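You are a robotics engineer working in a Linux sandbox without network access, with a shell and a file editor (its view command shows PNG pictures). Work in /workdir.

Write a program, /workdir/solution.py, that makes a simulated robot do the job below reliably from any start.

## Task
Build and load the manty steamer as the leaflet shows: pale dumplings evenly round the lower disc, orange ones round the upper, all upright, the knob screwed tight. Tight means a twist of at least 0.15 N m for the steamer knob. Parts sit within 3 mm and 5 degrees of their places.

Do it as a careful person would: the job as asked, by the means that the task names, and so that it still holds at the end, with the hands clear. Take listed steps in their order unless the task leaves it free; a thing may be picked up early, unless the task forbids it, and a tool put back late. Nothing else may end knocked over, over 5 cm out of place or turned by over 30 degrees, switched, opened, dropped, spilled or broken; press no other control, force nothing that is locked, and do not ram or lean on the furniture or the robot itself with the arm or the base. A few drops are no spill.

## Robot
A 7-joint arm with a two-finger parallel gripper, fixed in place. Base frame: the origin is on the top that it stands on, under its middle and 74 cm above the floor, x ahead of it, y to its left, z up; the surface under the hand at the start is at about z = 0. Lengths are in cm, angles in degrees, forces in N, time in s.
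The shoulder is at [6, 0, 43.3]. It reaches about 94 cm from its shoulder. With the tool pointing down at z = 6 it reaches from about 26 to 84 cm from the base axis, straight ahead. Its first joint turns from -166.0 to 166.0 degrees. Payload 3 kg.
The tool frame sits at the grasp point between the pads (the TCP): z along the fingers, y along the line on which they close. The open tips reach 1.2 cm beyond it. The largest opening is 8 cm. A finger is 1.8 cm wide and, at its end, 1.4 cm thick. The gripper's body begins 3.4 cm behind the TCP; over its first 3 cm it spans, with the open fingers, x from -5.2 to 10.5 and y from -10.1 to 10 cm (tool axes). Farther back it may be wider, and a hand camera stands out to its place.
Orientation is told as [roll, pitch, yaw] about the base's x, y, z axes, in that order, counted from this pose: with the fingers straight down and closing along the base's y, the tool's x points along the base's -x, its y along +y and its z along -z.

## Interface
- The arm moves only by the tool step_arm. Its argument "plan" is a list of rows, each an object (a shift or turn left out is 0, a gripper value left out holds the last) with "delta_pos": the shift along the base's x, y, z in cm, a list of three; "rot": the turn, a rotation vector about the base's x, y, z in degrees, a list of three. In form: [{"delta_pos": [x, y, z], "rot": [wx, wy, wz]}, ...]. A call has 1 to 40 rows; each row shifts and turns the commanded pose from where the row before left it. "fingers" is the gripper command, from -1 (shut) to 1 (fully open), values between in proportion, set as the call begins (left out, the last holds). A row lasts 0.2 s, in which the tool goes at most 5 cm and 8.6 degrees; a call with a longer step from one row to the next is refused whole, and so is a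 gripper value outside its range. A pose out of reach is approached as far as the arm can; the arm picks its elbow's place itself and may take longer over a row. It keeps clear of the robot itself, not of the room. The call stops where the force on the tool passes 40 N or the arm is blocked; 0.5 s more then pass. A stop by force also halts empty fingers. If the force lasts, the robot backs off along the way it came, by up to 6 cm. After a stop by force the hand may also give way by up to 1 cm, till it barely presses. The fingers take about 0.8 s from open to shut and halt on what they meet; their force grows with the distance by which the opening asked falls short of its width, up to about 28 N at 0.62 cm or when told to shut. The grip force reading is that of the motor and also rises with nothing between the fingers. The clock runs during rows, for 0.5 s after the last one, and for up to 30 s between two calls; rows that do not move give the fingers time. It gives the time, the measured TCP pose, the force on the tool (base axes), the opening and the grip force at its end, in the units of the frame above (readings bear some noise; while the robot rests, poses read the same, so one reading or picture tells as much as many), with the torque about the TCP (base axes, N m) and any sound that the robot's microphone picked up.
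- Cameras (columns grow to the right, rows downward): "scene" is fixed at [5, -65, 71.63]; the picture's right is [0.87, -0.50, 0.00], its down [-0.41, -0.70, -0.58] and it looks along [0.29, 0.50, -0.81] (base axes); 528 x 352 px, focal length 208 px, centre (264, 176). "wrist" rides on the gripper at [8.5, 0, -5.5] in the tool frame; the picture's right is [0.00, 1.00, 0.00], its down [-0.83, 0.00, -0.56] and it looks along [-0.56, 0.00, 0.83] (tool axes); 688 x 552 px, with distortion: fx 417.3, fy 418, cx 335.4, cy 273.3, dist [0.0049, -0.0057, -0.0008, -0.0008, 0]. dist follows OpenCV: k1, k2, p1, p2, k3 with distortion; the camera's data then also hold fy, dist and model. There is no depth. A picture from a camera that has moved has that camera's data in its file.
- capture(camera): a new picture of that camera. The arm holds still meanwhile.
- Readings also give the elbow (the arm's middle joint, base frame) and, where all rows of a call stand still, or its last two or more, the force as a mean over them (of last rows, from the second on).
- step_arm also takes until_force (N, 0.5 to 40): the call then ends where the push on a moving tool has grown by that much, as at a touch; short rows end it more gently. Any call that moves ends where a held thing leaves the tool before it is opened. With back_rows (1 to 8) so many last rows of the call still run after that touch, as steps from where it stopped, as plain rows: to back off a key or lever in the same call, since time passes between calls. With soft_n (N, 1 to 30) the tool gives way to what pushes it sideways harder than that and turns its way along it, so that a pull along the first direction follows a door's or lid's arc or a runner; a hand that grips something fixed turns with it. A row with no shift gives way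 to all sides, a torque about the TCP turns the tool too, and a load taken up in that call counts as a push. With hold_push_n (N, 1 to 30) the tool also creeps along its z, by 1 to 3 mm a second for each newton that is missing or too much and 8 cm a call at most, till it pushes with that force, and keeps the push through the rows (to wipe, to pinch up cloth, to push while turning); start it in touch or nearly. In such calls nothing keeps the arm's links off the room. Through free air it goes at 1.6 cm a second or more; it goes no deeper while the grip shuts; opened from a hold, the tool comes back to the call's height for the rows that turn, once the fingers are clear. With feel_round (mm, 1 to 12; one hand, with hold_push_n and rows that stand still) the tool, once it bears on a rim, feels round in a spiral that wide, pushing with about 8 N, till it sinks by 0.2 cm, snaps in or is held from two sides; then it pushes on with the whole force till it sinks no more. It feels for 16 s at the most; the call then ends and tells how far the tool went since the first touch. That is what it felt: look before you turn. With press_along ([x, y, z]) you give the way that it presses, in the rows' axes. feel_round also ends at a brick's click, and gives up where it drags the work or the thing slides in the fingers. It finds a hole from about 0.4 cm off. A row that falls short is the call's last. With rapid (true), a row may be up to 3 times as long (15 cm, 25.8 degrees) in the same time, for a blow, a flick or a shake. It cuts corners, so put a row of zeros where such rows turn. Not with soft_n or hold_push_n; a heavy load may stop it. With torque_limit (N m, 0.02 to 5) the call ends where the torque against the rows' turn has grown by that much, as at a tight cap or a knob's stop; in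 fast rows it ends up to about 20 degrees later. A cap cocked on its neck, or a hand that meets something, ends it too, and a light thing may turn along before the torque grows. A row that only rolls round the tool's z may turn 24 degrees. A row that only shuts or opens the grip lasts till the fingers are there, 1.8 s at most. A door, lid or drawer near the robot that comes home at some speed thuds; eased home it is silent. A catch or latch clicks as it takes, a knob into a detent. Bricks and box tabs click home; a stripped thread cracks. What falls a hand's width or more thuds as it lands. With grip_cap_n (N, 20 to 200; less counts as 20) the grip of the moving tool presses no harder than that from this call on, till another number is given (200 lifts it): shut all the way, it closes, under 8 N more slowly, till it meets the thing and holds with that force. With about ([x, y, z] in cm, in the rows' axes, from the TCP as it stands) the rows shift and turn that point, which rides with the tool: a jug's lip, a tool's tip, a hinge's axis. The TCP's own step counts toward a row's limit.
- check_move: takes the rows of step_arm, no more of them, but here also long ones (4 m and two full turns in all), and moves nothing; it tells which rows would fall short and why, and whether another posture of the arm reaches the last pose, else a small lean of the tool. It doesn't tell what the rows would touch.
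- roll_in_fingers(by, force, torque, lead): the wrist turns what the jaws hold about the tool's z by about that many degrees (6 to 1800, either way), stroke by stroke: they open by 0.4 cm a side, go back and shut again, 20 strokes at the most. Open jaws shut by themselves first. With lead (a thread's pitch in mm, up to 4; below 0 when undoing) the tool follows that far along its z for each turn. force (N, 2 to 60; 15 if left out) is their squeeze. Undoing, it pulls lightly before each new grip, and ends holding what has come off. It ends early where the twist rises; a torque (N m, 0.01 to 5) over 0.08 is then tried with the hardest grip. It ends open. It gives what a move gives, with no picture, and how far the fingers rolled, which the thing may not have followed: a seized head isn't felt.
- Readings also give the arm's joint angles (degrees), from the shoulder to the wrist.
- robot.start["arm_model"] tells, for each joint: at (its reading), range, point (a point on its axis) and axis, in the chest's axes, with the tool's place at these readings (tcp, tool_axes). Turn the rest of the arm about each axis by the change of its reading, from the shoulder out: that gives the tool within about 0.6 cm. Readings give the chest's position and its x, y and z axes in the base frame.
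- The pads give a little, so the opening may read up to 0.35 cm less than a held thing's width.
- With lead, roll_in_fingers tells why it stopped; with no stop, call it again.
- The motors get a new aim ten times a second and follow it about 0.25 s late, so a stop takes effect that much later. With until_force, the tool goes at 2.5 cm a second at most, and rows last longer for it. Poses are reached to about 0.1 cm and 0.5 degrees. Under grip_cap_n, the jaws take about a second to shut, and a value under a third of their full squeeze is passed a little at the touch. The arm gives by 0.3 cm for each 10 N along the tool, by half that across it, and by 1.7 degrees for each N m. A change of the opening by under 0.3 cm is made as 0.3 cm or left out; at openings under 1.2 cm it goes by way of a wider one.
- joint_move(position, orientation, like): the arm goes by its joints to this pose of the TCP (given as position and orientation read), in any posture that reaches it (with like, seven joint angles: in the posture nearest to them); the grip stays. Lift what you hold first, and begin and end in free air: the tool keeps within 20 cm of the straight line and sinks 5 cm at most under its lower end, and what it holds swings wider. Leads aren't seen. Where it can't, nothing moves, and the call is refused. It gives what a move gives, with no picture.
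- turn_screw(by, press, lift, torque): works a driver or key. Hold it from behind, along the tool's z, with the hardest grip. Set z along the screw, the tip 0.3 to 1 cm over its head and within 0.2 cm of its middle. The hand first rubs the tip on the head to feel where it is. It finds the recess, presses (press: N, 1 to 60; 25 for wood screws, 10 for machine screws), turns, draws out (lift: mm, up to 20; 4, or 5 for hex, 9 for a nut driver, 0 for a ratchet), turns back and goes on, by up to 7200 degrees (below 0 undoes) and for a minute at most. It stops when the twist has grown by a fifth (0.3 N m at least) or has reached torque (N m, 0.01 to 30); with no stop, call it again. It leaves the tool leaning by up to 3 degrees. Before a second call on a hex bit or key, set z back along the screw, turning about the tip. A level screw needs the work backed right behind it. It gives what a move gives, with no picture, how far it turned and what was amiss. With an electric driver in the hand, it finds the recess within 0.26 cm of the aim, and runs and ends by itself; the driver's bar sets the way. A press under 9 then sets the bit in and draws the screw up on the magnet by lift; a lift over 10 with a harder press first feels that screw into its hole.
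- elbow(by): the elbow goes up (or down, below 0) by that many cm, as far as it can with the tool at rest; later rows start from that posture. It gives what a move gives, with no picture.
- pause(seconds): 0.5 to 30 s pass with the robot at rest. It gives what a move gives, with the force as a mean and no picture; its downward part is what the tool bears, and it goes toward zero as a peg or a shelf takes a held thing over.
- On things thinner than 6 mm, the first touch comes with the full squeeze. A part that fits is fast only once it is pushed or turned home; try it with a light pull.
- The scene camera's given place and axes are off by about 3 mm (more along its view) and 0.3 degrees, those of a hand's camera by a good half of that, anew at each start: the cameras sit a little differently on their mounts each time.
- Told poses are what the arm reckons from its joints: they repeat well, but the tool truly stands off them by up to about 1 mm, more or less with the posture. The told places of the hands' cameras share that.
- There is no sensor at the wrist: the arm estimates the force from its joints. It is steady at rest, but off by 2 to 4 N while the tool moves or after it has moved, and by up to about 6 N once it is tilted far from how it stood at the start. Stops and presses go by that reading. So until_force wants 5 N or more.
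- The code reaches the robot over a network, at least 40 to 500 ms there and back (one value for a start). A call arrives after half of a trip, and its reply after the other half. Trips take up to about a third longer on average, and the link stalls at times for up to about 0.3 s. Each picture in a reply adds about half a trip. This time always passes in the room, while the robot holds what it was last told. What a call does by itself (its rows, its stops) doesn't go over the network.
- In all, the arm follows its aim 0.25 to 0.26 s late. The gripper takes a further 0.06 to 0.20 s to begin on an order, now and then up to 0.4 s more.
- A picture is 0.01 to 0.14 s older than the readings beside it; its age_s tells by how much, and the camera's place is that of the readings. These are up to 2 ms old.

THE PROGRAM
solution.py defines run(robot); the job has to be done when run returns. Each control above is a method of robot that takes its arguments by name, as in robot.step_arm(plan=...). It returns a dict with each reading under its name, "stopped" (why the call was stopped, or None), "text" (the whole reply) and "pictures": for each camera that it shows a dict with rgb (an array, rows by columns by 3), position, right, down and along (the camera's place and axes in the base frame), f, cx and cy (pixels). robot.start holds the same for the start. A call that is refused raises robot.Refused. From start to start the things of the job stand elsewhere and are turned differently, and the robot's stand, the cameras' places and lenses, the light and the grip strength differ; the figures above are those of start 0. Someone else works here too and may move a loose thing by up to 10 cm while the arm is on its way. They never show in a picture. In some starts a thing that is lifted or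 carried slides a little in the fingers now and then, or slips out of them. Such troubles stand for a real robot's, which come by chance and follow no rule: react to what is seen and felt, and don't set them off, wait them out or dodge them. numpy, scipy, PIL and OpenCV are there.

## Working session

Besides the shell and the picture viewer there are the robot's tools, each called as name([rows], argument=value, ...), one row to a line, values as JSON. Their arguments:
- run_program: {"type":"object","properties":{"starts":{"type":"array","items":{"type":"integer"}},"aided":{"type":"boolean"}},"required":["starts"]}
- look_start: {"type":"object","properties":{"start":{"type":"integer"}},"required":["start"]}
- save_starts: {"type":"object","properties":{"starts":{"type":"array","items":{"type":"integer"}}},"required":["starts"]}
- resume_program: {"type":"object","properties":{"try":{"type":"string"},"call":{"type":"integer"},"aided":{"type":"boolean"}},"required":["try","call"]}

Start 0 reads:
clock: 0.0
position: [47.47, 9.89, 27.38]
orientation: [0.0, 0.0, 0.0]
contact_force: [0.0, 0.0, 0.0]
moment: [0.0, 0.0, 0.0]
gripper_width: 8.0
grasp_force: 0.0
joint angles: [10.2, -4.6, 3.3, 150.9, 0.5, 33.7, 13.0]
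elbow: [11.48, 1.5, 75.49]
chest position: [-0.01, -0.01, 43.3]
chest axes: [[1.0, 0.0002, 0.0], [-0.0002, 1.0, 0.0], [0.0, 0.0, 1.0]]
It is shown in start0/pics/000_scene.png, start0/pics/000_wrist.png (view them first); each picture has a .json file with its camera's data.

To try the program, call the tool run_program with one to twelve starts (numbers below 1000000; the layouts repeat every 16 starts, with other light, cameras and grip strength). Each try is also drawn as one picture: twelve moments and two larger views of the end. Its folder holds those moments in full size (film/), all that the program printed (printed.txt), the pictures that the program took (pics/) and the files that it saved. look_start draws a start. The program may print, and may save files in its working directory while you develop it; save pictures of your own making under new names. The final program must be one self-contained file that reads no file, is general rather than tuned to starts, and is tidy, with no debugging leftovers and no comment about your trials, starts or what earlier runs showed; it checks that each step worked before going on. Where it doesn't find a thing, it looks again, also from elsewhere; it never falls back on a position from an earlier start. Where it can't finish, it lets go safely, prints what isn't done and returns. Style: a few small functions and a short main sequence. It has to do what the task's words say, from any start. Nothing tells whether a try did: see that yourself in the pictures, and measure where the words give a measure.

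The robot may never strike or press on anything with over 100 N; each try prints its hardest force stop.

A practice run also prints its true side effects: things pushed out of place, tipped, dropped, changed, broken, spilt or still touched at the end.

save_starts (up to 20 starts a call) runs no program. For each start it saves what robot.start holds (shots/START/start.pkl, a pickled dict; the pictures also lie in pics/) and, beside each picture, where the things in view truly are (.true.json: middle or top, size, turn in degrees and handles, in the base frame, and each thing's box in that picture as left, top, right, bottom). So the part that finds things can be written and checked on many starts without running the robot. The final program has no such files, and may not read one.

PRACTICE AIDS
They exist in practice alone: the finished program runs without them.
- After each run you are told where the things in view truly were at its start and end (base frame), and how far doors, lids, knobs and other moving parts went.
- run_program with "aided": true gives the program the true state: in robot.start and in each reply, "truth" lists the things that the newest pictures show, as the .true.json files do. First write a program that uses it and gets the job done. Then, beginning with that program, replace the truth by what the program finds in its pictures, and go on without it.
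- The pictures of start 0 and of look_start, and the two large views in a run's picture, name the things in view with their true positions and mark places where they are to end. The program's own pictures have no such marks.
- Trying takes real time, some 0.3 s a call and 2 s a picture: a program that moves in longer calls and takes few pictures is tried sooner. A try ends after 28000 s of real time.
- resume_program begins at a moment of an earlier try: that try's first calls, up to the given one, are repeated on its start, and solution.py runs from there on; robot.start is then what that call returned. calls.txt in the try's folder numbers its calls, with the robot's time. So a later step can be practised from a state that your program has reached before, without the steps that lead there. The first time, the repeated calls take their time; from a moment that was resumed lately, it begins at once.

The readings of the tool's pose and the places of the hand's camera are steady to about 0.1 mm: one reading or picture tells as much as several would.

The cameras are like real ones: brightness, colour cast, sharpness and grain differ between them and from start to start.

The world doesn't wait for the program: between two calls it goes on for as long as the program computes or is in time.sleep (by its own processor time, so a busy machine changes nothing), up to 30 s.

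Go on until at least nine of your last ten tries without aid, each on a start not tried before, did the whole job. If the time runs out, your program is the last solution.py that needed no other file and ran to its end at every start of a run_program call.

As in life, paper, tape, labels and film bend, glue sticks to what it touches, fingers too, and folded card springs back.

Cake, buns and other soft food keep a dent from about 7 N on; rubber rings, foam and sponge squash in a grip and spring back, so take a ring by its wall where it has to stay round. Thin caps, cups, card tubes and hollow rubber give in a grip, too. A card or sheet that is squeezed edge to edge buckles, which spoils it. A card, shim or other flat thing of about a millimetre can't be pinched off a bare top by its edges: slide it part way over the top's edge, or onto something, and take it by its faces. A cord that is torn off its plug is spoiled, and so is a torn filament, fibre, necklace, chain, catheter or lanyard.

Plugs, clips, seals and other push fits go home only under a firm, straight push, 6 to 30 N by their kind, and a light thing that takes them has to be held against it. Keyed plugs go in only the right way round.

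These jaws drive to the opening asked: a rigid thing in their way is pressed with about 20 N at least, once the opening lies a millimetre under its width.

```bash
cd /workdir && ls -laR . | head -50 && cat start0/pics/*.json; nproc; free -g; python3 -V; pip list 2>/dev/null
```

```text
.:
total 16
drwxr-xr-x  4 agent agent 4096 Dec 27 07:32 .
drwxr-xr-x 22 root  root  4096 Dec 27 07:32 ..
drwxr-xr-x  2 agent agent 4096 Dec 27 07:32 pics
drwxr-xr-x  3 agent agent 4096 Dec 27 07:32 start0

./pics:
total 8
drwxr-xr-x 2 agent agent 4096 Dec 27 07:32 .
drwxr-xr-x 4 agent agent 4096 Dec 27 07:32 ..

./start0:
total 12
drwxr-xr-x 3 agent agent 4096 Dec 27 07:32 .
drwxr-xr-x 4 agent agent 4096 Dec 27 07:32 ..
drwxr-xr-x 2 agent agent 4096 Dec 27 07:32 pics

./start0/pics:
total 760
drwxr-xr-x 2 agent agent   4096 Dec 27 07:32 .
drwxr-xr-x 3 agent agent   4096 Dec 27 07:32 ..
-rw-r--r-- 1 agent agent    192 Jan  1  1970 000_scene.json
-rw-r--r-- 1 agent agent 291708 Jan  1  1970 000_scene.png
-rw-r--r-- 1 agent agent    267 Jan  1  1970 000_wrist.json
-rw-r--r-- 1 agent agent 463661 Jan  1  1970 000_wrist.png
{"position": [5.0, -65.0, 71.63], "right": [0.866, -0.5001, 0.0], "down": [-0.4068, -0.7045, -0.5815], "along": [0.2908, 0.5036, -0.8136], "f": 207.7, "cx": 264.0, "cy": 176.0, "age_s": 0.087}{"position": [38.97, 9.9, 32.96], "right": [-0.001, 1.0, -0.0007], "down": [0.8274, 0.0012, 0.5618], "along": [0.5618, 0.0, -0.8274], "f": 417.3, "cx": 335.4, "cy": 273.3, "fy": 418.0, "dist": [0.0049, -0.0057, -0.0008, -0.0008, 0], "model": "radial", "age_s": 0.104}2
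               total        used        free      shared  buff/cache   available
Mem:               3           0           3           0           0           3
Swap:              0           0           0
Python 3.13.15
```

View /workdir/start0/pics/000_scene.png

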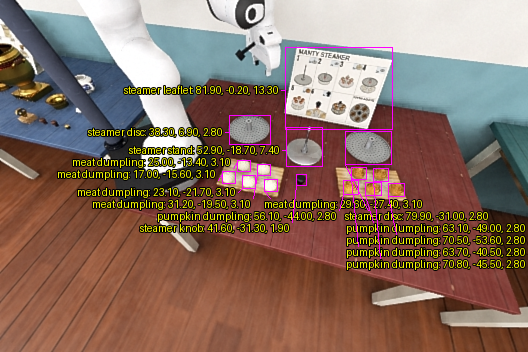

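View /workdir/start0/pics/000_wrist.png

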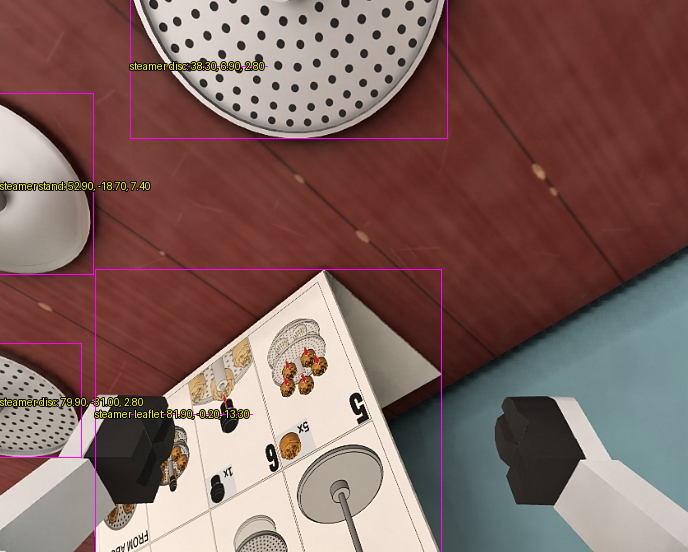

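save_starts(starts=[0,1,2,3,4,5,6,7,8,9,10,11,12,13,14,15])

```text
shots/0: start.pkl, pics/000_scene.true.json, pics/000_wrist.true.json
shots/1: start.pkl, pics/000_scene.true.json, pics/000_wrist.true.json
shots/2: start.pkl, pics/000_scene.true.json, pics/000_wrist.true.json
shots/3: start.pkl, pics/000_scene.true.json, pics/000_wrist.true.json
shots/4: start.pkl, pics/000_scene.true.json, pics/000_wrist.true.json
shots/5: start.pkl, pics/000_scene.true.json, pics/000_wrist.true.json
shots/6: start.pkl, pics/000_scene.true.json, pics/000_wrist.true.json
shots/7: start.pkl, pics/000_scene.true.json, pics/000_wrist.true.json
shots/8: start.pkl, pics/000_scene.true.json, pics/000_wrist.true.json
shots/9: start.pkl, pics/000_scene.true.json, pics/000_wrist.true.json
shots/10: start.pkl, pics/000_scene.true.json, pics/000_wrist.true.json
shots/11: start.pkl, pics/000_scene.true.json, pics/000_wrist.true.json
shots/12: start.pkl, pics/000_scene.true.json, pics/000_wrist.true.json
shots/13: start.pkl, pics/000_scene.true.json, pics/000_wrist.true.json
shots/14: start.pkl, pics/000_scene.true.json, pics/000_wrist.true.json
shots/15: start.pkl, pics/000_scene.true.json, pics/000_wrist.true.json
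```

```bash
cd /workdir && ls -R shots | head -30; cat shots/0/pics/*scene*.true.json; python3 -c "
import numpy, scipy, cv2, PIL; print(numpy.__version__, scipy.__version__, cv2.__version__, PIL.__version__)"; python3 -c "import matplotlib"
```

```text
shots:
0
1
10
11
12
13
14
15
2
3
4
5
6
7
8
9

shots/0:
pics
start.pkl

shots/0/pics:
000_scene.json
000_scene.png
000_scene.true.json
000_wrist.json
000_wrist.png
000_wrist.true.json

{"time_s": 0.0, "things": [{"name": "steamer stand", "centre": [52.9, -18.7, 7.4], "size": [16.0, 16.0, 14.8], "yaw": -27.0, "tilt": 0, "foot_top_z": [0.0, 14.8], "box": [286, 127, 322, 166]}, {"name": "steamer disc", "centre": [38.3, 6.9, 2.8], "size": [20.0, 20.0, 5.6], "yaw": -72.0, "tilt": 0, "foot_top_z": [0.0, 5.6], "box": [229, 115, 270, 144]}, {"name": "meat dumpling", "centre": [17.0, -15.6, 3.1], "size": [5.1, 5.1, 3.7], "yaw": -44.0, "tilt": 0, "foot_top_z": [1.2, 4.9], "box": [222, 171, 235, 183]}, {"name": "meat dumpling", "centre": [23.1, -21.7, 3.1], "size": [5.1, 5.1, 3.7], "yaw": 6.0, "tilt": 0, "foot_top_z": [1.2, 4.9], "box": [242, 175, 255, 188]}, {"name": "meat dumpling", "centre": [29.6, -27.4, 3.1], "size": [5.1, 5.1, 3.7], "yaw": 56.0, "tilt": 0, "foot_top_z": [1.2, 4.9], "box": [264, 179, 277, 191]}, {"name": "meat dumpling", "centre": [25.0, -13.4, 3.1], "size": [5.1, 5.1, 3.7], "yaw": 106.0, "tilt": 0, "foot_top_z": [1.2, 4.9], "box": [237, 160, 250, 171]}, {"name": "meat dumpling", "centre": [31.2, -19.5, 3.1], "size": [5.1, 5.1, 3.7], "yaw": 156.0, "tilt": 0, "foot_top_z": [1.2, 4.9], "box": [257, 164, 270, 175]}, {"name": "steamer disc", "centre": [79.9, -31.0, 2.8], "size": [20.0, 20.0, 5.6], "yaw": -45.0, "tilt": 0, "foot_top_z": [0.0, 5.6], "box": [345, 131, 391, 164]}, {"name": "pumpkin dumpling", "centre":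 [56.1, -44.0, 2.8], "size": [5.1, 5.1, 3.2], "yaw": -34.0, "tilt": 0, "foot_top_z": [1.2, 4.4], "box": [343, 180, 358, 194]}, {"name": "pumpkin dumpling", "centre": [63.1, -49.0, 2.8], "size": [5.1, 5.1, 3.2], "yaw": 16.0, "tilt": 0, "foot_top_z": [1.2, 4.4], "box": [365, 182, 381, 195]}, {"name": "pumpkin dumpling", "centre": [70.5, -53.6, 2.8], "size": [5.1, 5.1, 3.2], "yaw": 66.0, "tilt": 0, "foot_top_z": [1.2, 4.4], "box": [388, 183, 404, 196]}, {"name": "pumpkin dumpling", "centre": [63.7, -40.5, 2.8], "size": [5.1, 5.1, 3.2], "yaw": 116.0, "tilt": 0, "foot_top_z": [1.2, 4.4], "box": [351, 167, 366, 179]}, {"name": "pumpkin dumpling", "centre": [70.8, -45.5, 2.8], "size": [5.1, 5.1, 3.2], "yaw": 166.0, "tilt": 0, "foot_top_z": [1.2, 4.4], "box": [373, 168, 388, 181]}, {"name": "steamer knob", "centre": [41.6, -31.3, 1.9], "size": [3.8, 3.8, 3.7], "yaw": -28.0, "tilt": 0, "foot_top_z": [0.0, 3.7], "box": [296, 174, 306, 185]}, {"name": "steamer leaflet", "centre": [81.9, -0.2, 13.3], "size": [42.0, 19.3, 26.5], "yaw": -47.0, "tilt": 0, "foot_top_z": [0.0, 26.5], "box": [285, 47, 392, 129]}]}2.3.5 1.16.1 4.12.0 12.3.0Traceback (most recent call last):
  File "<string>", line 1, in <module>
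    import matplotlib
ModuleNotFoundError: No module named 'matplotlib'
```

```bash
cd /workdir && mkdir -p v && cat > t1.py <<'E'
import json,pickle,numpy as np,cv2
for s in range(16):
    d=pickle.load(open(f'shots/{s}/start.pkl','rb'))
    t=json.load(open(f'shots/{s}/pics/000_scene.true.json'))
    print(s,d['position'],d['orientation'],d['pictures']['scene']['position'],d['pictures']['scene']['f'],d['pictures']['scene']['rgb'].shape, d['pictures']['wrist']['f'],d['pictures']['wrist']['rgb'].shape)
    for th in t['things']:
        print('   ',th['name'],th['centre'],th['size'],th['yaw'], round(np.hypot(*th['centre'][:2]),1))
d=pickle.load(open(f'shots/0/start.pkl','rb'))
for k,v in d.items():
    if k!='pictures': print(k,v)
print({k:(v if k!='rgb' else 0) for k,v in d['pictures']['wrist'].items()})
ims=[cv2.imread(f'shots/{s}/pics/000_scene.png') for s in range(16)]
for k in range(2):
    cv2.imwrite(f'v/sc{k}.png',np.vstack([np.hstack([cv2.resize(i,(528,352)) for i in ims[k*8+r*3:min(k*8+r*3+3,k*8+8)]]+([np.zeros((352,528,3),'uint8')] if r==2 else [])) for r in range(3)]))
E
python3 t1.py
```

```text
0 [47.47, 9.89, 27.38] [0.0, 0.0, 0.0] [  5.   -65.    71.63] 207.7 (352, 528, 3) 417.3 (552, 688, 3)
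    steamer stand [52.9, -18.7, 7.4] [16.0, 16.0, 14.8] -27.0 56.1
    steamer disc [38.3, 6.9, 2.8] [20.0, 20.0, 5.6] -72.0 38.9
    meat dumpling [17.0, -15.6, 3.1] [5.1, 5.1, 3.7] -44.0 23.1
    meat dumpling [23.1, -21.7, 3.1] [5.1, 5.1, 3.7] 6.0 31.7
    meat dumpling [29.6, -27.4, 3.1] [5.1, 5.1, 3.7] 56.0 40.3
    meat dumpling [25.0, -13.4, 3.1] [5.1, 5.1, 3.7] 106.0 28.4
    meat dumpling [31.2, -19.5, 3.1] [5.1, 5.1, 3.7] 156.0 36.8
    steamer disc [79.9, -31.0, 2.8] [20.0, 20.0, 5.6] -45.0 85.7
    pumpkin dumpling [56.1, -44.0, 2.8] [5.1, 5.1, 3.2] -34.0 71.3
    pumpkin dumpling [63.1, -49.0, 2.8] [5.1, 5.1, 3.2] 16.0 79.9
    pumpkin dumpling [70.5, -53.6, 2.8] [5.1, 5.1, 3.2] 66.0 88.6
    pumpkin dumpling [63.7, -40.5, 2.8] [5.1, 5.1, 3.2] 116.0 75.5
    pumpkin dumpling [70.8, -45.5, 2.8] [5.1, 5.1, 3.2] 166.0 84.2
    steamer knob [41.6, -31.3, 1.9] [3.8, 3.8, 3.7] -28.0 52.1
    steamer leaflet [81.9, -0.2, 13.3] [42.0, 19.3, 26.5] -47.0 81.9
1 [33.1, -30.73, 27.54] [0.0, 0.0, 0.0] [ 22.   -65.    55.63] 251.8 (352, 528, 3) 417.3 (552, 688, 3)
    steamer stand [55.0, -16.1, 7.4] [16.0, 16.0, 14.8] -41.0 57.3
    steamer disc [39.9, 3.8, 2.8] [20.0, 20.0, 5.6] -38.0 40.1
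    meat dumpling [17.4, -14.9, 3.1] [5.1, 5.1, 3.7] -38.0 22.9
    meat dumpling [24.1, -20.3, 3.1] [5.1, 5.1, 3.7] 12.0 31.5
    meat dumpling [31.2, -25.4, 3.1] [5.1, 5.1, 3.7] 62.0 40.2
    meat dumpling [25.2, -11.9, 3.1] [5.1, 5.1, 3.7] 112.0 27.9
    meat dumpling [32.0, -17.4, 3.1] [5.1, 5.1, 3.7] 162.0 36.4
    steamer disc [80.9, -32.0, 2.8] [20.0, 20.0, 5.6] -44.0 87.0
    pumpkin dumpling [57.4, -41.3, 2.8] [5.1, 5.1, 3.2] -72.0 70.7
    pumpkin dumpling [59.9, -49.6, 2.8] [5.1, 5.1, 3.2] -22.0 77.8
    pumpkin dumpling [62.9, -57.7, 2.8] [5.1, 5.1, 3.2] 28.0 85.4
    pumpkin dumpling [65.5, -43.2, 2.8] [5.1, 5.1, 3.2] 78.0 78.5
    pumpkin dumpling [68.1, -51.5, 2.8] [5.1, 5.1, 3.2] 128.0 85.4
    steamer knob [48.7, -31.7, 1.9] [3.8, 3.8, 3.7] -42.0 58.1
    meat dumpling board [26.3, -17.5, 0.6] [25.0, 14.0, 1.2] -38.0 31.6
    pumpkin dumpling board [63.3, -48.5, 0.6] [25.0, 14.0, 1.2] -72.0 79.7
2 [52.55, 6.44, 33.1] [0.0, 0.0, 0.0] [40.   50.   55.63] 191.7 (352, 528, 3) 417.3 (552, 688, 3)
    steamer stand [52.9, 26.9, 7.4] [16.0, 16.0, 14.8] 31.0 59.3
    steamer disc [24.0, 28.4, 2.8] [20.0, 20.0, 5.6] 19.0 37.2
    meat dumpling [18.1, -0.1, 3.1] [5.1, 5.1, 3.7] -2.0 18.1
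    meat dumpling [26.7, -0.6, 3.1] [5.1, 5.1, 3.7] 48.0 26.7
    meat dumpling [35.4, -0.7, 3.1] [5.1, 5.1, 3.7] 98.0 35.4
    meat dumpling [22.7, 6.8, 3.1] [5.1, 5.1, 3.7] 148.0 23.7
    meat dumpling [31.4, 6.4, 3.1] [5.1, 5.1, 3.7] -162.0 32.0
    steamer disc [77.0, 37.2, 2.8] [20.0, 20.0, 5.6] 2.0 85.5
    pumpkin dumpling [73.8, 3.0, 2.8] [5.1, 5.1, 3.2] 21.0 73.9
    pumpkin dumpling [81.9, 5.9, 2.8] [5.1, 5.1, 3.2] 71.0 82.1
    pumpkin dumpling [89.9, 9.2, 2.8] [5.1, 5.1, 3.2] 121.0 90.4
    pumpkin dumpling [75.3, 11.2, 2.8] [5.1, 5.1, 3.2] 171.0 76.1
    pumpkin dumpling [83.5, 14.2, 2.8] [5.1, 5.1, 3.2] -139.0 84.7
    steamer knob [48.5, 7.3, 1.9] [3.8, 3.8, 3.7] -30.0 49.0
    meat dumpling board [26.9, 3.0, 0.6] [25.0, 14.0, 1.2] -2.0 27.1
    pumpkin dumpling board [80.6, 9.2, 0.6] [25.0, 14.0, 1.2] 21.0 81.1
3 [45.33, 12.53, 26.47] [0.0, 0.0, 0.0] [22.   50.   71.63] 232.8 (352, 528, 3) 417.3 (552, 688, 3)
    steamer stand [53.9, 24.1, 7.4] [16.0, 16.0, 14.8] -28.0 59.0
    steamer disc [22.9, 33.1, 2.8] [20.0, 20.0, 5.6] -2.0 40.2
    meat dumpling [18.6, 9.1, 3.1] [5.1, 5.1, 3.7] -9.0 20.7
    meat dumpling [27.0, 7.6, 3.1] [5.1, 5.1, 3.7] 41.0 28.0
    meat dumpling [35.7, 6.6, 3.1] [5.1, 5.1, 3.7] 91.0 36.3
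    meat dumpling [23.9, 15.5, 3.1] [5.1, 5.1, 3.7] 141.0 28.5
    meat dumpling [32.5, 14.1, 3.1] [5.1, 5.1, 3.7] -169.0 35.4
    steamer disc [81.9, 35.5, 2.8] [20.0, 20.0, 5.6] 14.0 89.3
    pumpkin dumpling [71.1, 9.3, 2.8] [5.1, 5.1, 3.2] -16.0 71.7
    pumpkin dumpling [79.3, 6.8, 2.8] [5.1, 5.1, 3.2] 34.0 79.6
    pumpkin dumpling [87.7, 4.7, 2.8] [5.1, 5.1, 3.2] 84.0 87.8
    pumpkin dumpling [77.1, 15.0, 2.8] [5.1, 5.1, 3.2] 134.0 78.5
    pumpkin dumpling [85.5, 12.5, 2.8] [5.1, 5.1, 3.2] -176.0 86.4
    steamer knob [58.1, 8.3, 1.9] [3.8, 3.8, 3.7] -9.0 58.7
    meat dumpling board [27.6, 11.2, 0.6] [25.0, 14.0, 1.2] -9.0 29.8
    pumpkin dumpling board [80.3, 10.3, 0.6] [25.0, 14.0, 1.2] -16.0 81.0
4 [46.82, 12.73, 29.6] [0.0, 0.0, 0.0] [40.   50.   55.63] 176.9 (352, 528, 3) 417.3 (552, 688, 3)
    steamer stand [48.1, 21.7, 7.4] [16.0, 16.0, 14.8] -2.0 52.8
    steamer disc [26.6, 35.2, 2.8] [20.0, 20.0, 5.6] 7.0 44.1
    meat dumpling [23.0, -0.2, 3.1] [5.1, 5.1, 3.7] -5.0 23.0
    meat dumpling [31.5, -1.1, 3.1] [5.1, 5.1, 3.7] 45.0 31.5
    meat dumpling [40.2, -1.5, 3.1] [5.1, 5.1, 3.7] 95.0 40.2
    meat dumpling [27.8, 6.6, 3.1] [5.1, 5.1, 3.7] 145.0 28.6
    meat dumpling [36.5, 5.7, 3.1] [5.1, 5.1, 3.7] -165.0 36.9
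    steamer disc [78.9, 36.9, 2.8] [20.0, 20.0, 5.6] -4.0 87.1
    pumpkin dumpling [68.8, 9.6, 2.8] [5.1, 5.1, 3.2] -16.0 69.5
    pumpkin dumpling [77.0, 7.0, 2.8] [5.1, 5.1, 3.2] 34.0 77.3
    pumpkin dumpling [85.4, 4.8, 2.8] [5.1, 5.1, 3.2] 84.0 85.5
    pumpkin dumpling [74.9, 15.2, 2.8] [5.1, 5.1, 3.2] 134.0 76.4
    pumpkin dumpling [83.3, 12.7, 2.8] [5.1, 5.1, 3.2] -176.0 84.3
    steamer knob [54.0, 6.1, 1.9] [3.8, 3.8, 3.7] -30.0 54.3
    meat dumpling board [31.8, 2.5, 0.6] [25.0, 14.0, 1.2] -5.0 31.9
    pumpkin dumpling board [78.0, 10.4, 0.6] [25.0, 14.0, 1.2] -16.0 78.7
5 [33.77, -25.24, 31.99] [0.0, 0.1, 0.0] [ 22.   -65.    55.63] 266.6 (352, 528, 3) 417.3 (552, 688, 3)
    steamer stand [55.7, -17.4, 7.4] [16.0, 16.0, 14.8] -31.0 58.4
    steamer disc [41.1, 9.3, 2.8] [20.0, 20.0, 5.6] -55.0 42.1
    meat dumpling [19.3, -6.8, 3.1] [5.1, 5.1, 3.7] -45.0 20.5
    meat dumpling [25.3, -13.0, 3.1] [5.1, 5.1, 3.7] 5.0 28.4
    meat dumpling [31.7, -18.9, 3.1] [5.1, 5.1, 3.7] 55.0 36.9
    meat dumpling [27.4, -4.8, 3.1] [5.1, 5.1, 3.7] 105.0 27.8
    meat dumpling [33.5, -10.9, 3.1] [5.1, 5.1, 3.7] 155.0 35.2
    steamer disc [80.7, -29.1, 2.8] [20.0, 20.0, 5.6] -52.0 85.8
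    pumpkin dumpling [56.9, -44.3, 2.8] [5.1, 5.1, 3.2] -56.0 72.1
    pumpkin dumpling [61.6, -51.5, 2.8] [5.1, 5.1, 3.2] -6.0 80.3
    pumpkin dumpling [66.7, -58.5, 2.8] [5.1, 5.1, 3.2] 44.0 88.7
    pumpkin dumpling [65.2, -43.8, 2.8] [5.1, 5.1, 3.2] 94.0 78.5
    pumpkin dumpling [70.0, -51.1, 2.8] [5.1, 5.1, 3.2] 144.0 86.7
    steamer knob [41.8, -29.1, 1.9] [3.8, 3.8, 3.7] -73.0 50.9
    meat dumpling board [27.8, -10.4, 0.6] [25.0, 14.0, 1.2] -45.0 29.7
6 [45.74, 6.04, 29.04] [0.0, 0.1, 0.0] [ 22.   -65.    71.63] 231.7 (352, 528, 3) 417.3 (552, 688, 3)
    steamer stand [56.6, -18.9, 7.4] [16.0, 16.0, 14.8] -59.0 59.7
    steamer disc [38.9, 0.0, 2.8] [20.0, 20.0, 5.6] -74.0 38.9
    meat dumpling [20.2, -18.1, 3.1] [5.1, 5.1, 3.7] -49.0 27.1
    meat dumpling [25.6, -24.8, 3.1] [5.1, 5.1, 3.7] 1.0 35.6
    meat dumpling [31.5, -31.2, 3.1] [5.1, 5.1, 3.7] 51.0 44.3
    meat dumpling [28.4, -16.8, 3.1] [5.1, 5.1, 3.7] 101.0 33.0
    meat dumpling [34.0, -23.4, 3.1] [5.1, 5.1, 3.7] 151.0 41.3
    steamer disc [81.2, -32.5, 2.8] [20.0, 20.0, 5.6] -49.0 87.5
    pumpkin dumpling [57.2, -42.8, 2.8] [5.1, 5.1, 3.2] -59.0 71.4
    pumpkin dumpling [61.5, -50.2, 2.8] [5.1, 5.1, 3.2] -9.0 79.4
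    pumpkin dumpling [66.3, -57.5, 2.8] [5.1, 5.1, 3.2] 41.0 87.8
    pumpkin dumpling [65.5, -42.8, 2.8] [5.1, 5.1, 3.2] 91.0 78.2
    pumpkin dumpling [69.9, -50.2, 2.8] [5.1, 5.1, 3.2] 141.0 86.1
    steamer knob [47.9, -36.2, 1.9] [3.8, 3.8, 3.7] -64.0 60.0
    steamer leaflet [76.7, 2.8, 13.3] [42.0, 19.3, 26.5] -45.0 76.8
    meat dumpling board [28.4, -22.4, 0.6] [25.0, 14.0, 1.2] -49.0 36.2
7 [55.72, -5.62, 25.75] [0.0, 0.0, 0.0] [ 22.   -65.    71.63] 265.1 (352, 528, 3) 417.3 (552, 688, 3)
    steamer stand [41.2, -3.6, 7.4] [16.0, 16.0, 14.8] -140.0 41.4
    steamer disc [68.3, 2.5, 2.8] [20.0, 20.0, 5.6] -134.0 68.3
    meat dumpling [56.9, 27.6, 3.1] [5.1, 5.1, 3.7] -148.0 63.2
    meat dumpling [49.5, 23.2, 3.1] [5.1, 5.1, 3.7] -98.0 54.7
    meat dumpling [42.3, 18.4, 3.1] [5.1, 5.1, 3.7] -48.0 46.1
    meat dumpling [57.0, 19.3, 3.1] [5.1, 5.1, 3.7] 2.0 60.2
    meat dumpling [49.6, 14.8, 3.1] [5.1, 5.1, 3.7] 52.0 51.8
    steamer disc [34.2, -27.9, 2.8] [20.0, 20.0, 5.6] -135.0 44.1
    pumpkin dumpling [14.5, -14.8, 2.8] [5.1, 5.1, 3.2] -133.0 20.7
    pumpkin dumpling [8.6, -21.0, 2.8] [5.1, 5.1, 3.2] -83.0 22.7
    pumpkin dumpling [2.9, -27.6, 2.8] [5.1, 5.1, 3.2] -33.0 27.8
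    pumpkin dumpling [16.9, -22.7, 2.8] [5.1, 5.1, 3.2] 17.0 28.3
    pumpkin dumpling [10.9, -29.1, 2.8] [5.1, 5.1, 3.2] 67.0 31.1
    steamer knob [27.5, 9.1, 1.9] [3.8, 3.8, 3.7] -148.0 29.0
    steamer leaflet [65.2, -32.2, 13.3] [42.0, 19.3, 26.5] -134.0 72.7
    meat dumpling board [51.4, 20.2, 0.6] [25.0, 14.0, 1.2] -148.0 55.2
8 [45.19, -24.21, 24.11] [0.0, 0.1, 0.1] [  5.03 -64.99  55.6 ] 252.1 (352, 528, 3) 417.3 (552, 688, 3)
    steamer stand [52.6, -17.3, 7.4] [16.0, 16.0, 14.8] -34.0 55.4
    steamer disc [38.9, 4.6, 2.8] [20.0, 20.0, 5.6] -65.0 39.2
    meat dumpling [17.9, -16.3, 3.1] [5.1, 5.1, 3.7] -46.0 24.2
    meat dumpling [23.7, -22.6, 3.1] [5.1, 5.1, 3.7] 4.0 32.7
    meat dumpling [29.9, -28.7, 3.1] [5.1, 5.1, 3.7] 54.0 41.4
    meat dumpling [26.0, -14.5, 3.1] [5.1, 5.1, 3.7] 104.0 29.8
    meat dumpling [31.9, -20.8, 3.1] [5.1, 5.1, 3.7] 154.0 38.1
    steamer disc [81.6, -35.7, 2.8] [20.0, 20.0, 5.6] -78.0 89.1
    pumpkin dumpling [53.2, -44.7, 2.8] [5.1, 5.1, 3.2] -53.0 69.5
    pumpkin dumpling [58.2, -51.8, 2.8] [5.1, 5.1, 3.2] -3.0 77.9
    pumpkin dumpling [63.6, -58.6, 2.8] [5.1, 5.1, 3.2] 47.0 86.5
    pumpkin dumpling [61.5, -44.0, 2.8] [5.1, 5.1, 3.2] 97.0 75.6
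    pumpkin dumpling [66.6, -51.0, 2.8] [5.1, 5.1, 3.2] 147.0 83.9
    steamer knob [39.3, -33.5, 1.9] [3.8, 3.8, 3.7] -75.0 51.6
    meat dumpling board [26.3, -20.1, 0.6] [25.0, 14.0, 1.2] -46.0 33.1
    pumpkin dumpling board [61.1, -49.6, 0.6] [25.0, 14.0, 1.2] -53.0 78.7
9 [55.13, 9.76, 25.83] [0.0, 0.0, 0.0] [40.   50.   55.63] 224.7 (352, 528, 3) 417.3 (552, 688, 3)
    steamer stand [52.7, 25.6, 7.4] [16.0, 16.0, 14.8] 15.0 58.6
    steamer disc [26.8, 36.7, 2.8] [20.0, 20.0, 5.6] 4.0 45.4
    meat dumpling [18.5, 11.0, 3.1] [5.1, 5.1, 3.7] 4.0 21.5
    meat dumpling [27.1, 11.5, 3.1] [5.1, 5.1, 3.7] 54.0 29.4
    meat dumpling [35.7, 12.4, 3.1] [5.1, 5.1, 3.7] 104.0 37.8
    meat dumpling [22.2, 18.4, 3.1] [5.1, 5.1, 3.7] 154.0 28.8
    meat dumpling [30.9, 19.0, 3.1] [5.1, 5.1, 3.7] -156.0 36.3
    steamer disc [81.2, 36.9, 2.8] [20.0, 20.0, 5.6] 7.0 89.2
    pumpkin dumpling [70.3, 10.0, 2.8] [5.1, 5.1, 3.2] -28.0 71.0
    pumpkin dumpling [77.9, 5.8, 2.8] [5.1, 5.1, 3.2] 22.0 78.1
    pumpkin dumpling [85.7, 2.1, 2.8] [5.1, 5.1, 3.2] 72.0 85.7
    pumpkin dumpling [77.4, 14.3, 2.8] [5.1, 5.1, 3.2] 122.0 78.7
    pumpkin dumpling [85.1, 10.2, 2.8] [5.1, 5.1, 3.2] 172.0 85.7
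    steamer knob [60.6, 6.8, 1.9] [3.8, 3.8, 3.7] -29.0 61.0
    pumpkin dumpling board [79.5, 9.0, 0.6] [25.0, 14.0, 1.2] -28.0 80.0
    meat dumpling board [26.8, 15.1, 0.6] [25.0, 14.0, 1.2] 4.0 30.8
10 [49.27, 19.12, 34.69] [0.0, 0.0, -0.1] [22.   50.   71.63] 177.8 (352, 528, 3) 417.3 (552, 688, 3)
    steamer stand [36.2, 11.6, 7.4] [16.0, 16.0, 14.8] -117.0 38.0
    steamer disc [41.5, 39.9, 2.8] [20.0, 20.0, 5.6] -82.0 57.6
    meat dumpling [14.2, 50.2, 3.1] [5.1, 5.1, 3.7] -88.0 52.2
    meat dumpling [14.3, 41.6, 3.1] [5.1, 5.1, 3.7] -38.0 44.0
    meat dumpling [15.0, 33.0, 3.1] [5.1, 5.1, 3.7] 12.0 36.2
    meat dumpling [21.4, 46.2, 3.1] [5.1, 5.1, 3.7] 62.0 50.9
    meat dumpling [21.7, 37.5, 3.1] [5.1, 5.1, 3.7] 112.0 43.3
    steamer disc [46.5, -13.7, 2.8] [20.0, 20.0, 5.6] -86.0 48.5
    pumpkin dumpling [21.0, -8.7, 2.8] [5.1, 5.1, 3.2] -102.0 22.7
    pumpkin dumpling [19.0, -17.1, 2.8] [5.1, 5.1, 3.2] -52.0 25.6
    pumpkin dumpling [17.5, -25.6, 2.8] [5.1, 5.1, 3.2] -2.0 31.0
    pumpkin dumpling [27.1, -14.4, 2.8] [5.1, 5.1, 3.2] 48.0 30.7
    pumpkin dumpling [25.2, -22.9, 2.8] [5.1, 5.1, 3.2] 98.0 34.1
    steamer knob [17.7, 9.5, 1.9] [3.8, 3.8, 3.7] -119.0 20.1
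    steamer leaflet [69.2, 13.0, 13.3] [42.0, 19.3, 26.5] -90.0 70.4
11 [48.5, -0.64, 27.29] [0.0, 0.0, 0.0] [ 22.   -50.    71.63] 223.6 (352, 528, 3) 417.3 (552, 688, 3)
    steamer stand [54.7, -17.1, 7.4] [16.0, 16.0, 14.8] -34.0 57.3
    steamer disc [37.5, 1.6, 2.8] [20.0, 20.0, 5.6] -68.0 37.5
    meat dumpling [18.4, -18.7, 3.1] [5.1, 5.1, 3.7] -57.0 26.2
    meat dumpling [22.9, -26.0, 3.1] [5.1, 5.1, 3.7] -7.0 34.6
    meat dumpling [27.9, -33.1, 3.1] [5.1, 5.1, 3.7] 43.0 43.3
    meat dumpling [26.7, -18.4, 3.1] [5.1, 5.1, 3.7] 93.0 32.4
    meat dumpling [31.3, -25.8, 3.1] [5.1, 5.1, 3.7] 143.0 40.6
    steamer disc [78.7, -27.2, 2.8] [20.0, 20.0, 5.6] -36.0 83.3
    pumpkin dumpling [57.7, -40.3, 2.8] [5.1, 5.1, 3.2] -51.0 70.4
    pumpkin dumpling [62.9, -47.2, 2.8] [5.1, 5.1, 3.2] -1.0 78.6
    pumpkin dumpling [68.6, -53.8, 2.8] [5.1, 5.1, 3.2] 49.0 87.2
    pumpkin dumpling [66.0, -39.3, 2.8] [5.1, 5.1, 3.2] 99.0 76.8
    pumpkin dumpling [71.3, -46.1, 2.8] [5.1, 5.1, 3.2] 149.0 84.9
    steamer knob [41.8, -36.8, 1.9] [3.8, 3.8, 3.7] -78.0 55.7
    steamer leaflet [78.6, 5.1, 13.3] [42.0, 19.3, 26.5] -45.0 78.8
    meat dumpling board [25.9, -24.0, 0.6] [25.0, 14.0, 1.2] -57.0 35.3
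12 [22.87, -42.71, 34.16] [-0.1, 0.0, 0.1] [ 40.   -65.    71.63] 218.5 (352, 528, 3) 417.3 (552, 688, 3)
    steamer stand [55.4, -17.5, 7.4] [16.0, 16.0, 14.8] -39.0 58.1
    steamer disc [41.1, 3.4, 2.8] [20.0, 20.0, 5.6] -50.0 41.2
    meat dumpling [22.2, -14.7, 3.1] [5.1, 5.1, 3.7] -70.0 26.6
    meat dumpling [24.9, -22.9, 3.1] [5.1, 5.1, 3.7] -20.0 33.8
    meat dumpling [28.1, -31.0, 3.1] [5.1, 5.1, 3.7] 30.0 41.8
    meat dumpling [30.4, -16.4, 3.1] [5.1, 5.1, 3.7] 80.0 34.5
    meat dumpling [33.2, -24.6, 3.1] [5.1, 5.1, 3.7] 130.0 41.3
    steamer disc [76.6, -31.8, 2.8] [20.0, 20.0, 5.6] -44.0 82.9
    pumpkin dumpling [52.7, -47.8, 2.8] [5.1, 5.1, 3.2] -34.0 71.1
    pumpkin dumpling [59.7, -52.8, 2.8] [5.1, 5.1, 3.2] 16.0 79.7
    pumpkin dumpling [67.1, -57.4, 2.8] [5.1, 5.1, 3.2] 66.0 88.3
    pumpkin dumpling [60.2, -44.3, 2.8] [5.1, 5.1, 3.2] 116.0 74.7
    pumpkin dumpling [67.4, -49.3, 2.8] [5.1, 5.1, 3.2] 166.0 83.5
    steamer knob [50.5, -34.3, 1.9] [3.8, 3.8, 3.7] -29.0 61.0
    meat dumpling board [28.3, -21.7, 0.6] [25.0, 14.0, 1.2] -70.0 35.7
13 [37.52, -22.7, 26.59] [0.0, 0.1, 0.0] [ 22.   -65.    55.63] 263.1 (352, 528, 3) 417.3 (552, 688, 3)
    steamer stand [56.5, -17.9, 7.4] [16.0, 16.0, 14.8] -40.0 59.3
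    steamer disc [40.4, 2.0, 2.8] [20.0, 20.0, 5.6] -67.0 40.4
    meat dumpling [21.4, -15.1, 3.1] [5.1, 5.1, 3.7] -75.0 26.2
    meat dumpling [23.4, -23.4, 3.1] [5.1, 5.1, 3.7] -25.0 33.1
    meat dumpling [25.9, -31.8, 3.1] [5.1, 5.1, 3.7] 25.0 41.0
    meat dumpling [29.3, -17.4, 3.1] [5.1, 5.1, 3.7] 75.0 34.1
    meat dumpling [31.4, -25.8, 3.1] [5.1, 5.1, 3.7] 125.0 40.6
    steamer disc [82.7, -34.1, 2.8] [20.0, 20.0, 5.6] -44.0 89.5
    pumpkin dumpling [59.6, -44.2, 2.8] [5.1, 5.1, 3.2] -66.0 74.2
    pumpkin dumpling [62.9, -52.2, 2.8] [5.1, 5.1, 3.2] -16.0 81.7
    pumpkin dumpling [66.7, -60.0, 2.8] [5.1, 5.1, 3.2] 34.0 89.7
    pumpkin dumpling [67.8, -45.3, 2.8] [5.1, 5.1, 3.2] 84.0 81.5
    pumpkin dumpling [71.2, -53.3, 2.8] [5.1, 5.1, 3.2] 134.0 88.9
    steamer knob [53.2, -37.7, 1.9] [3.8, 3.8, 3.7] -21.0 65.2
    meat dumpling board [26.8, -22.5, 0.6] [25.0, 14.0, 1.2] -75.0 35.0
14 [47.72, 27.83, 31.72] [0.0, 0.0, -0.1] [ 40.   -50.    55.63] 243.9 (352, 528, 3) 417.3 (552, 688, 3)
    steamer stand [51.0, 25.1, 7.4] [16.0, 16.0, 14.8] -18.0 56.8
    steamer disc [21.5, 33.5, 2.8] [20.0, 20.0, 5.6] -18.0 39.8
    meat dumpling [16.6, 8.2, 3.1] [5.1, 5.1, 3.7] -5.0 18.5
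    meat dumpling [25.1, 7.3, 3.1] [5.1, 5.1, 3.7] 45.0 26.1
    meat dumpling [33.8, 6.9, 3.1] [5.1, 5.1, 3.7] 95.0 34.5
    meat dumpling [21.4, 14.9, 3.1] [5.1, 5.1, 3.7] 145.0 26.1
    meat dumpling [30.1, 14.1, 3.1] [5.1, 5.1, 3.7] -165.0 33.2
    steamer disc [80.2, 34.6, 2.8] [20.0, 20.0, 5.6] -5.0 87.3
    pumpkin dumpling [72.3, 6.8, 2.8] [5.1, 5.1, 3.2] 12.0 72.6
    pumpkin dumpling [80.8, 8.3, 2.8] [5.1, 5.1, 3.2] 62.0 81.2
    pumpkin dumpling [89.2, 10.3, 2.8] [5.1, 5.1, 3.2] 112.0 89.8
    pumpkin dumpling [75.1, 14.6, 2.8] [5.1, 5.1, 3.2] 162.0 76.5
    pumpkin dumpling [83.6, 16.2, 2.8] [5.1, 5.1, 3.2] -148.0 85.2
    steamer knob [60.9, 8.6, 1.9] [3.8, 3.8, 3.7] -15.0 61.5
    steamer leaflet [52.6, 58.3, 13.3] [42.0, 19.3, 26.5] 2.0 78.5
    meat dumpling board [25.4, 10.9, 0.6] [25.0, 14.0, 1.2] -5.0 27.6
15 [47.95, 7.26, 29.74] [0.0, 0.0, -0.1] [22.   50.   71.63] 253.6 (352, 528, 3) 417.3 (552, 688, 3)
    steamer stand [50.6, 24.7, 7.4] [16.0, 16.0, 14.8] 1.0 56.3
    steamer disc [28.3, 27.5, 2.8] [20.0, 20.0, 5.6] 6.0 39.5
    meat dumpling [25.9, 1.8, 3.1] [5.1, 5.1, 3.7] 1.0 26.0
    meat dumpling [34.5, 1.8, 3.1] [5.1, 5.1, 3.7] 51.0 34.5
    meat dumpling [43.2, 2.2, 3.1] [5.1, 5.1, 3.7] 101.0 43.3
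    meat dumpling [30.1, 9.0, 3.1] [5.1, 5.1, 3.7] 151.0 31.4
    meat dumpling [38.8, 9.0, 3.1] [5.1, 5.1, 3.7] -159.0 39.8
    steamer disc [72.4, 35.9, 2.8] [20.0, 20.0, 5.6] -13.0 80.8
    pumpkin dumpling [69.8, 8.5, 2.8] [5.1, 5.1, 3.2] -7.0 70.3
    pumpkin dumpling [78.3, 7.2, 2.8] [5.1, 5.1, 3.2] 43.0 78.6
    pumpkin dumpling [86.9, 6.5, 2.8] [5.1, 5.1, 3.2] 93.0 87.1
    pumpkin dumpling [74.9, 15.0, 2.8] [5.1, 5.1, 3.2] 143.0 76.4
    pumpkin dumpling [83.5, 13.8, 2.8] [5.1, 5.1, 3.2] -167.0 84.6
    steamer knob [51.8, 5.1, 1.9] [3.8, 3.8, 3.7] 30.0 52.1
    meat dumpling board [34.5, 5.4, 0.6] [25.0, 14.0, 1.2] 1.0 34.9
    pumpkin dumpling board [78.7, 10.8, 0.6] [25.0, 14.0, 1.2] -7.0 79.4
stopped None
text clock: 0.0
position: [47.47, 9.89, 27.38]
orientation: [0.0, 0.0, 0.0]
contact_force: [0.0, 0.0, 0.0]
moment: [0.0, 0.0, 0.0]
gripper_width: 8.0
grasp_force: 0.0
joint angles: [10.2, -4.6, 3.3, 150.9, 0.5, 33.7, 13.0]
elbow: [11.48, 1.5, 75.49]
chest position: [-0.01, -0.01, 43.3]
chest axes: [[1.0, 0.0002, 0.0], [-0.0002, 1.0, 0.0], [0.0, 0.0, 1.0]]
clock 0.0
position [47.47, 9.89, 27.38]
orientation [0.0, 0.0, 0.0]
contact_force [0.0, 0.0, 0.0]
moment [0.0, 0.0, 0.0]
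gripper_width 8.0
grasp_force 0.0
joint angles [10.2, -4.6, 3.3, 150.9, 0.5, 33.7, 13.0]
elbow [11.48, 1.5, 75.49]
chest position [-0.01, -0.01, 43.3]
chest axes [[1.0, 0.0002, 0.0], [-0.0002, 1.0, 0.0], [0.0, 0.0, 1.0]]
arm_model {'at': [10.16, -4.59, 3.29, 150.91, 0.46, 33.7, 13.05], 'range': [[-164.0, 164.0], [-99.0, 99.0], [-164.0, 164.0], [6.0, 174.0], [-164.0, 164.0], [-33.0, 179.0], [-209.0, 119.0]], 'point': [[6.0, 0.0, 0.0], [6.0, 0.0, 0.0], [3.51, -0.45, 31.5], [11.51, 1.47, 32.16], [38.92, 7.89, 4.78], [38.92, 7.89, 4.78], [47.49, 9.87, -5.92]], 'axis': [[0.0, 0.0, 1.0], [-0.1764, 0.9843, 0.0], [-0.0788, -0.0141, 0.9968], [-0.2324, 0.9726, -0.0046], [0.5402, 0.1251, -0.8322], [-0.2259, 0.9742, -0.0001], [-0.0004, -0.0002, -1.0]], 'slides': [False, False, False, False, False, False, False], 'tcp': [47.49, 9.87, -15.92], 'tool_axes': [[-1.0, -0.0001, 0.0004], [-0.0001, 1.0, -0.0002], [-0.0004, -0.0002, -1.0]]}
{'position': array([38.97,  9.9 , 32.96]), 'right': array([-1.e-03,  1.e+00, -7.e-04]), 'down': array([0.8274, 0.0012, 0.5618]), 'along': array([ 0.5618,  0.    , -0.8274]), 'f': 417.3, 'cx': 335.4, 'cy': 273.3, 'fy': 418.0, 'dist': array([ 0.0049, -0.0057, -0.0008, -0.0008,  0.    ]), 'model': 'radial', 'age_s': 0.104, 'rgb': 0}
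```

View /workdir/v/sc0.png

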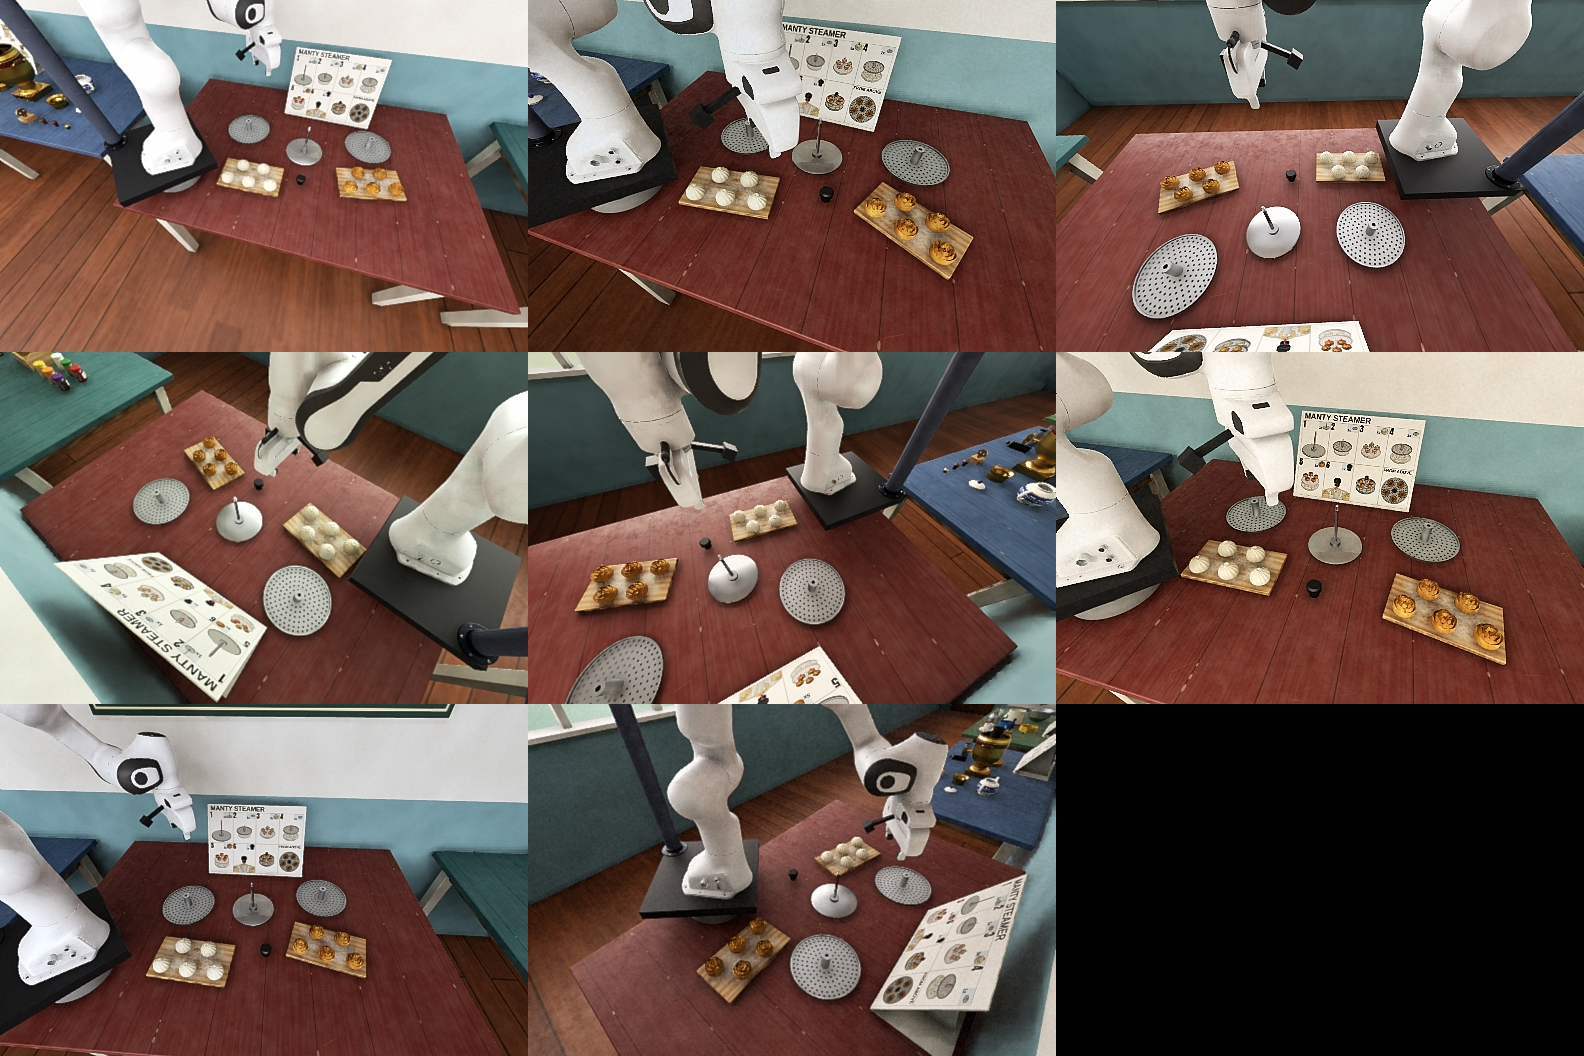

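View /workdir/v/sc1.png

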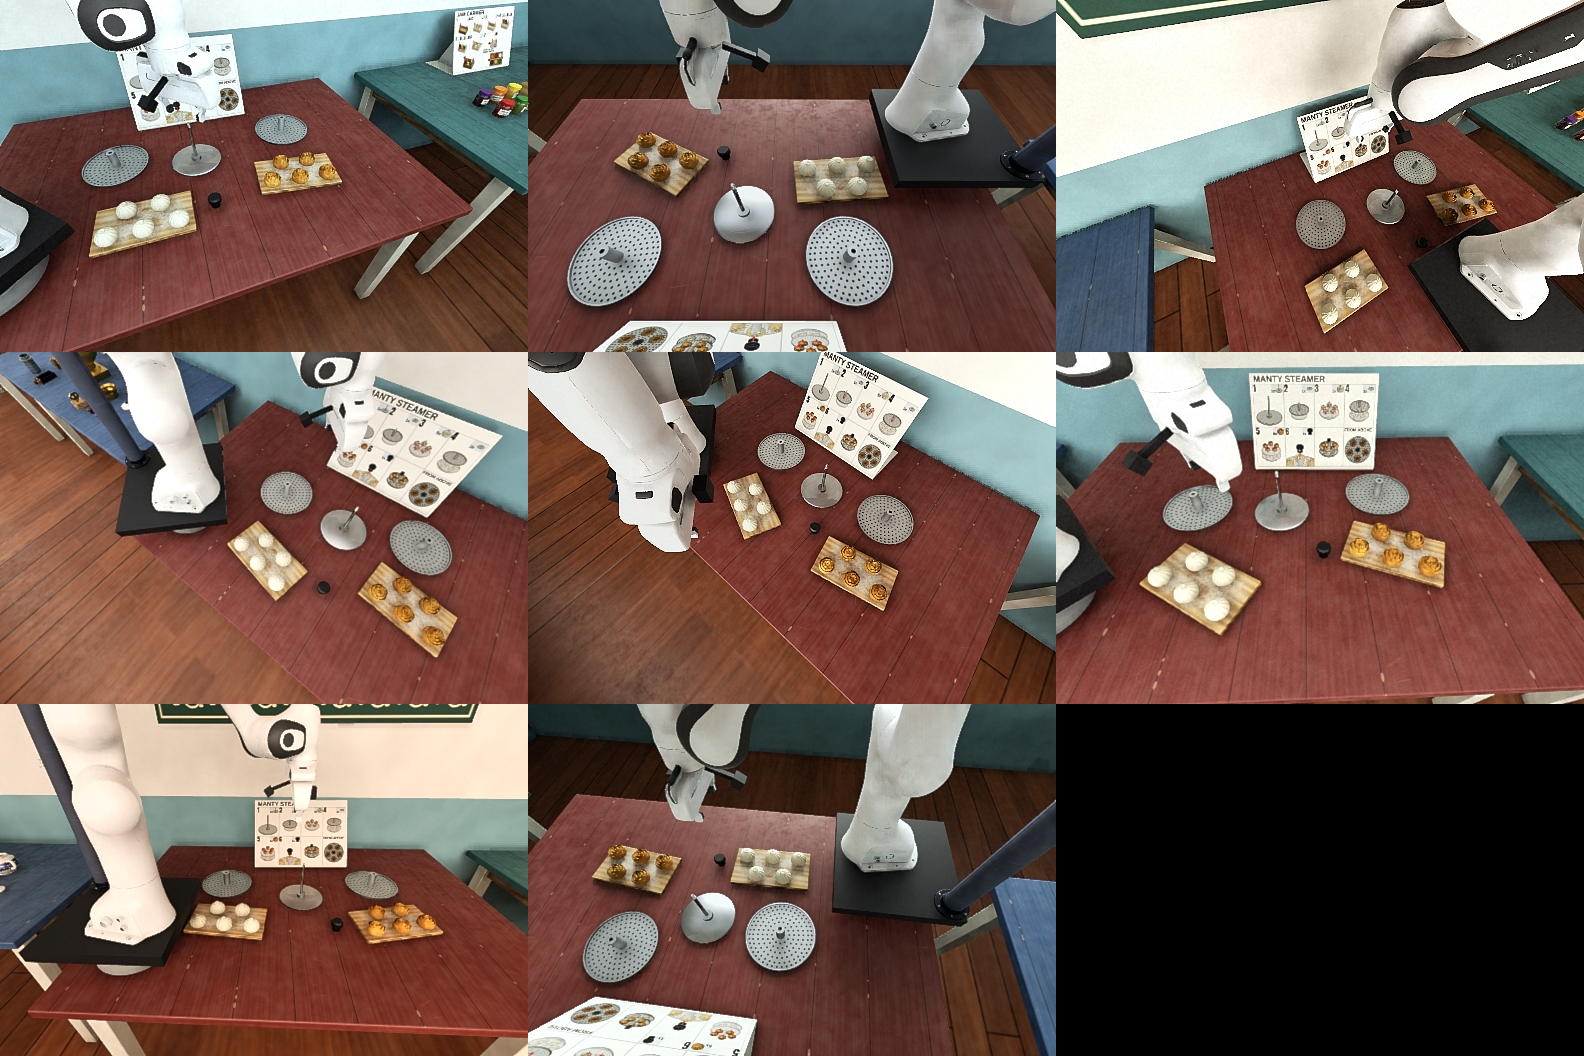

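look_start(start=6)

```text
clock: 0.0
position: [45.74, 6.04, 29.04]
orientation: [0.0, 0.1, 0.0]
contact_force: [0.0, 0.0, 0.0]
moment: [0.0, 0.0, 0.0]
gripper_width: 7.99
grasp_force: 0.2
joint angles: [6.4, -10.9, 2.3, 154.8, 0.7, 36.2, 8.1]
elbow: [8.0, 0.6, 75.9]
chest position: [0.02, 0.0, 43.3]
chest axes: [[1.0, 0.0002, 0.0], [-0.0002, 1.0, 0.0], [0.0, 0.0, 1.0]]
pictures: runs/002_start6/pics/000_scene.png, runs/002_start6/pics/000_wrist.png
```

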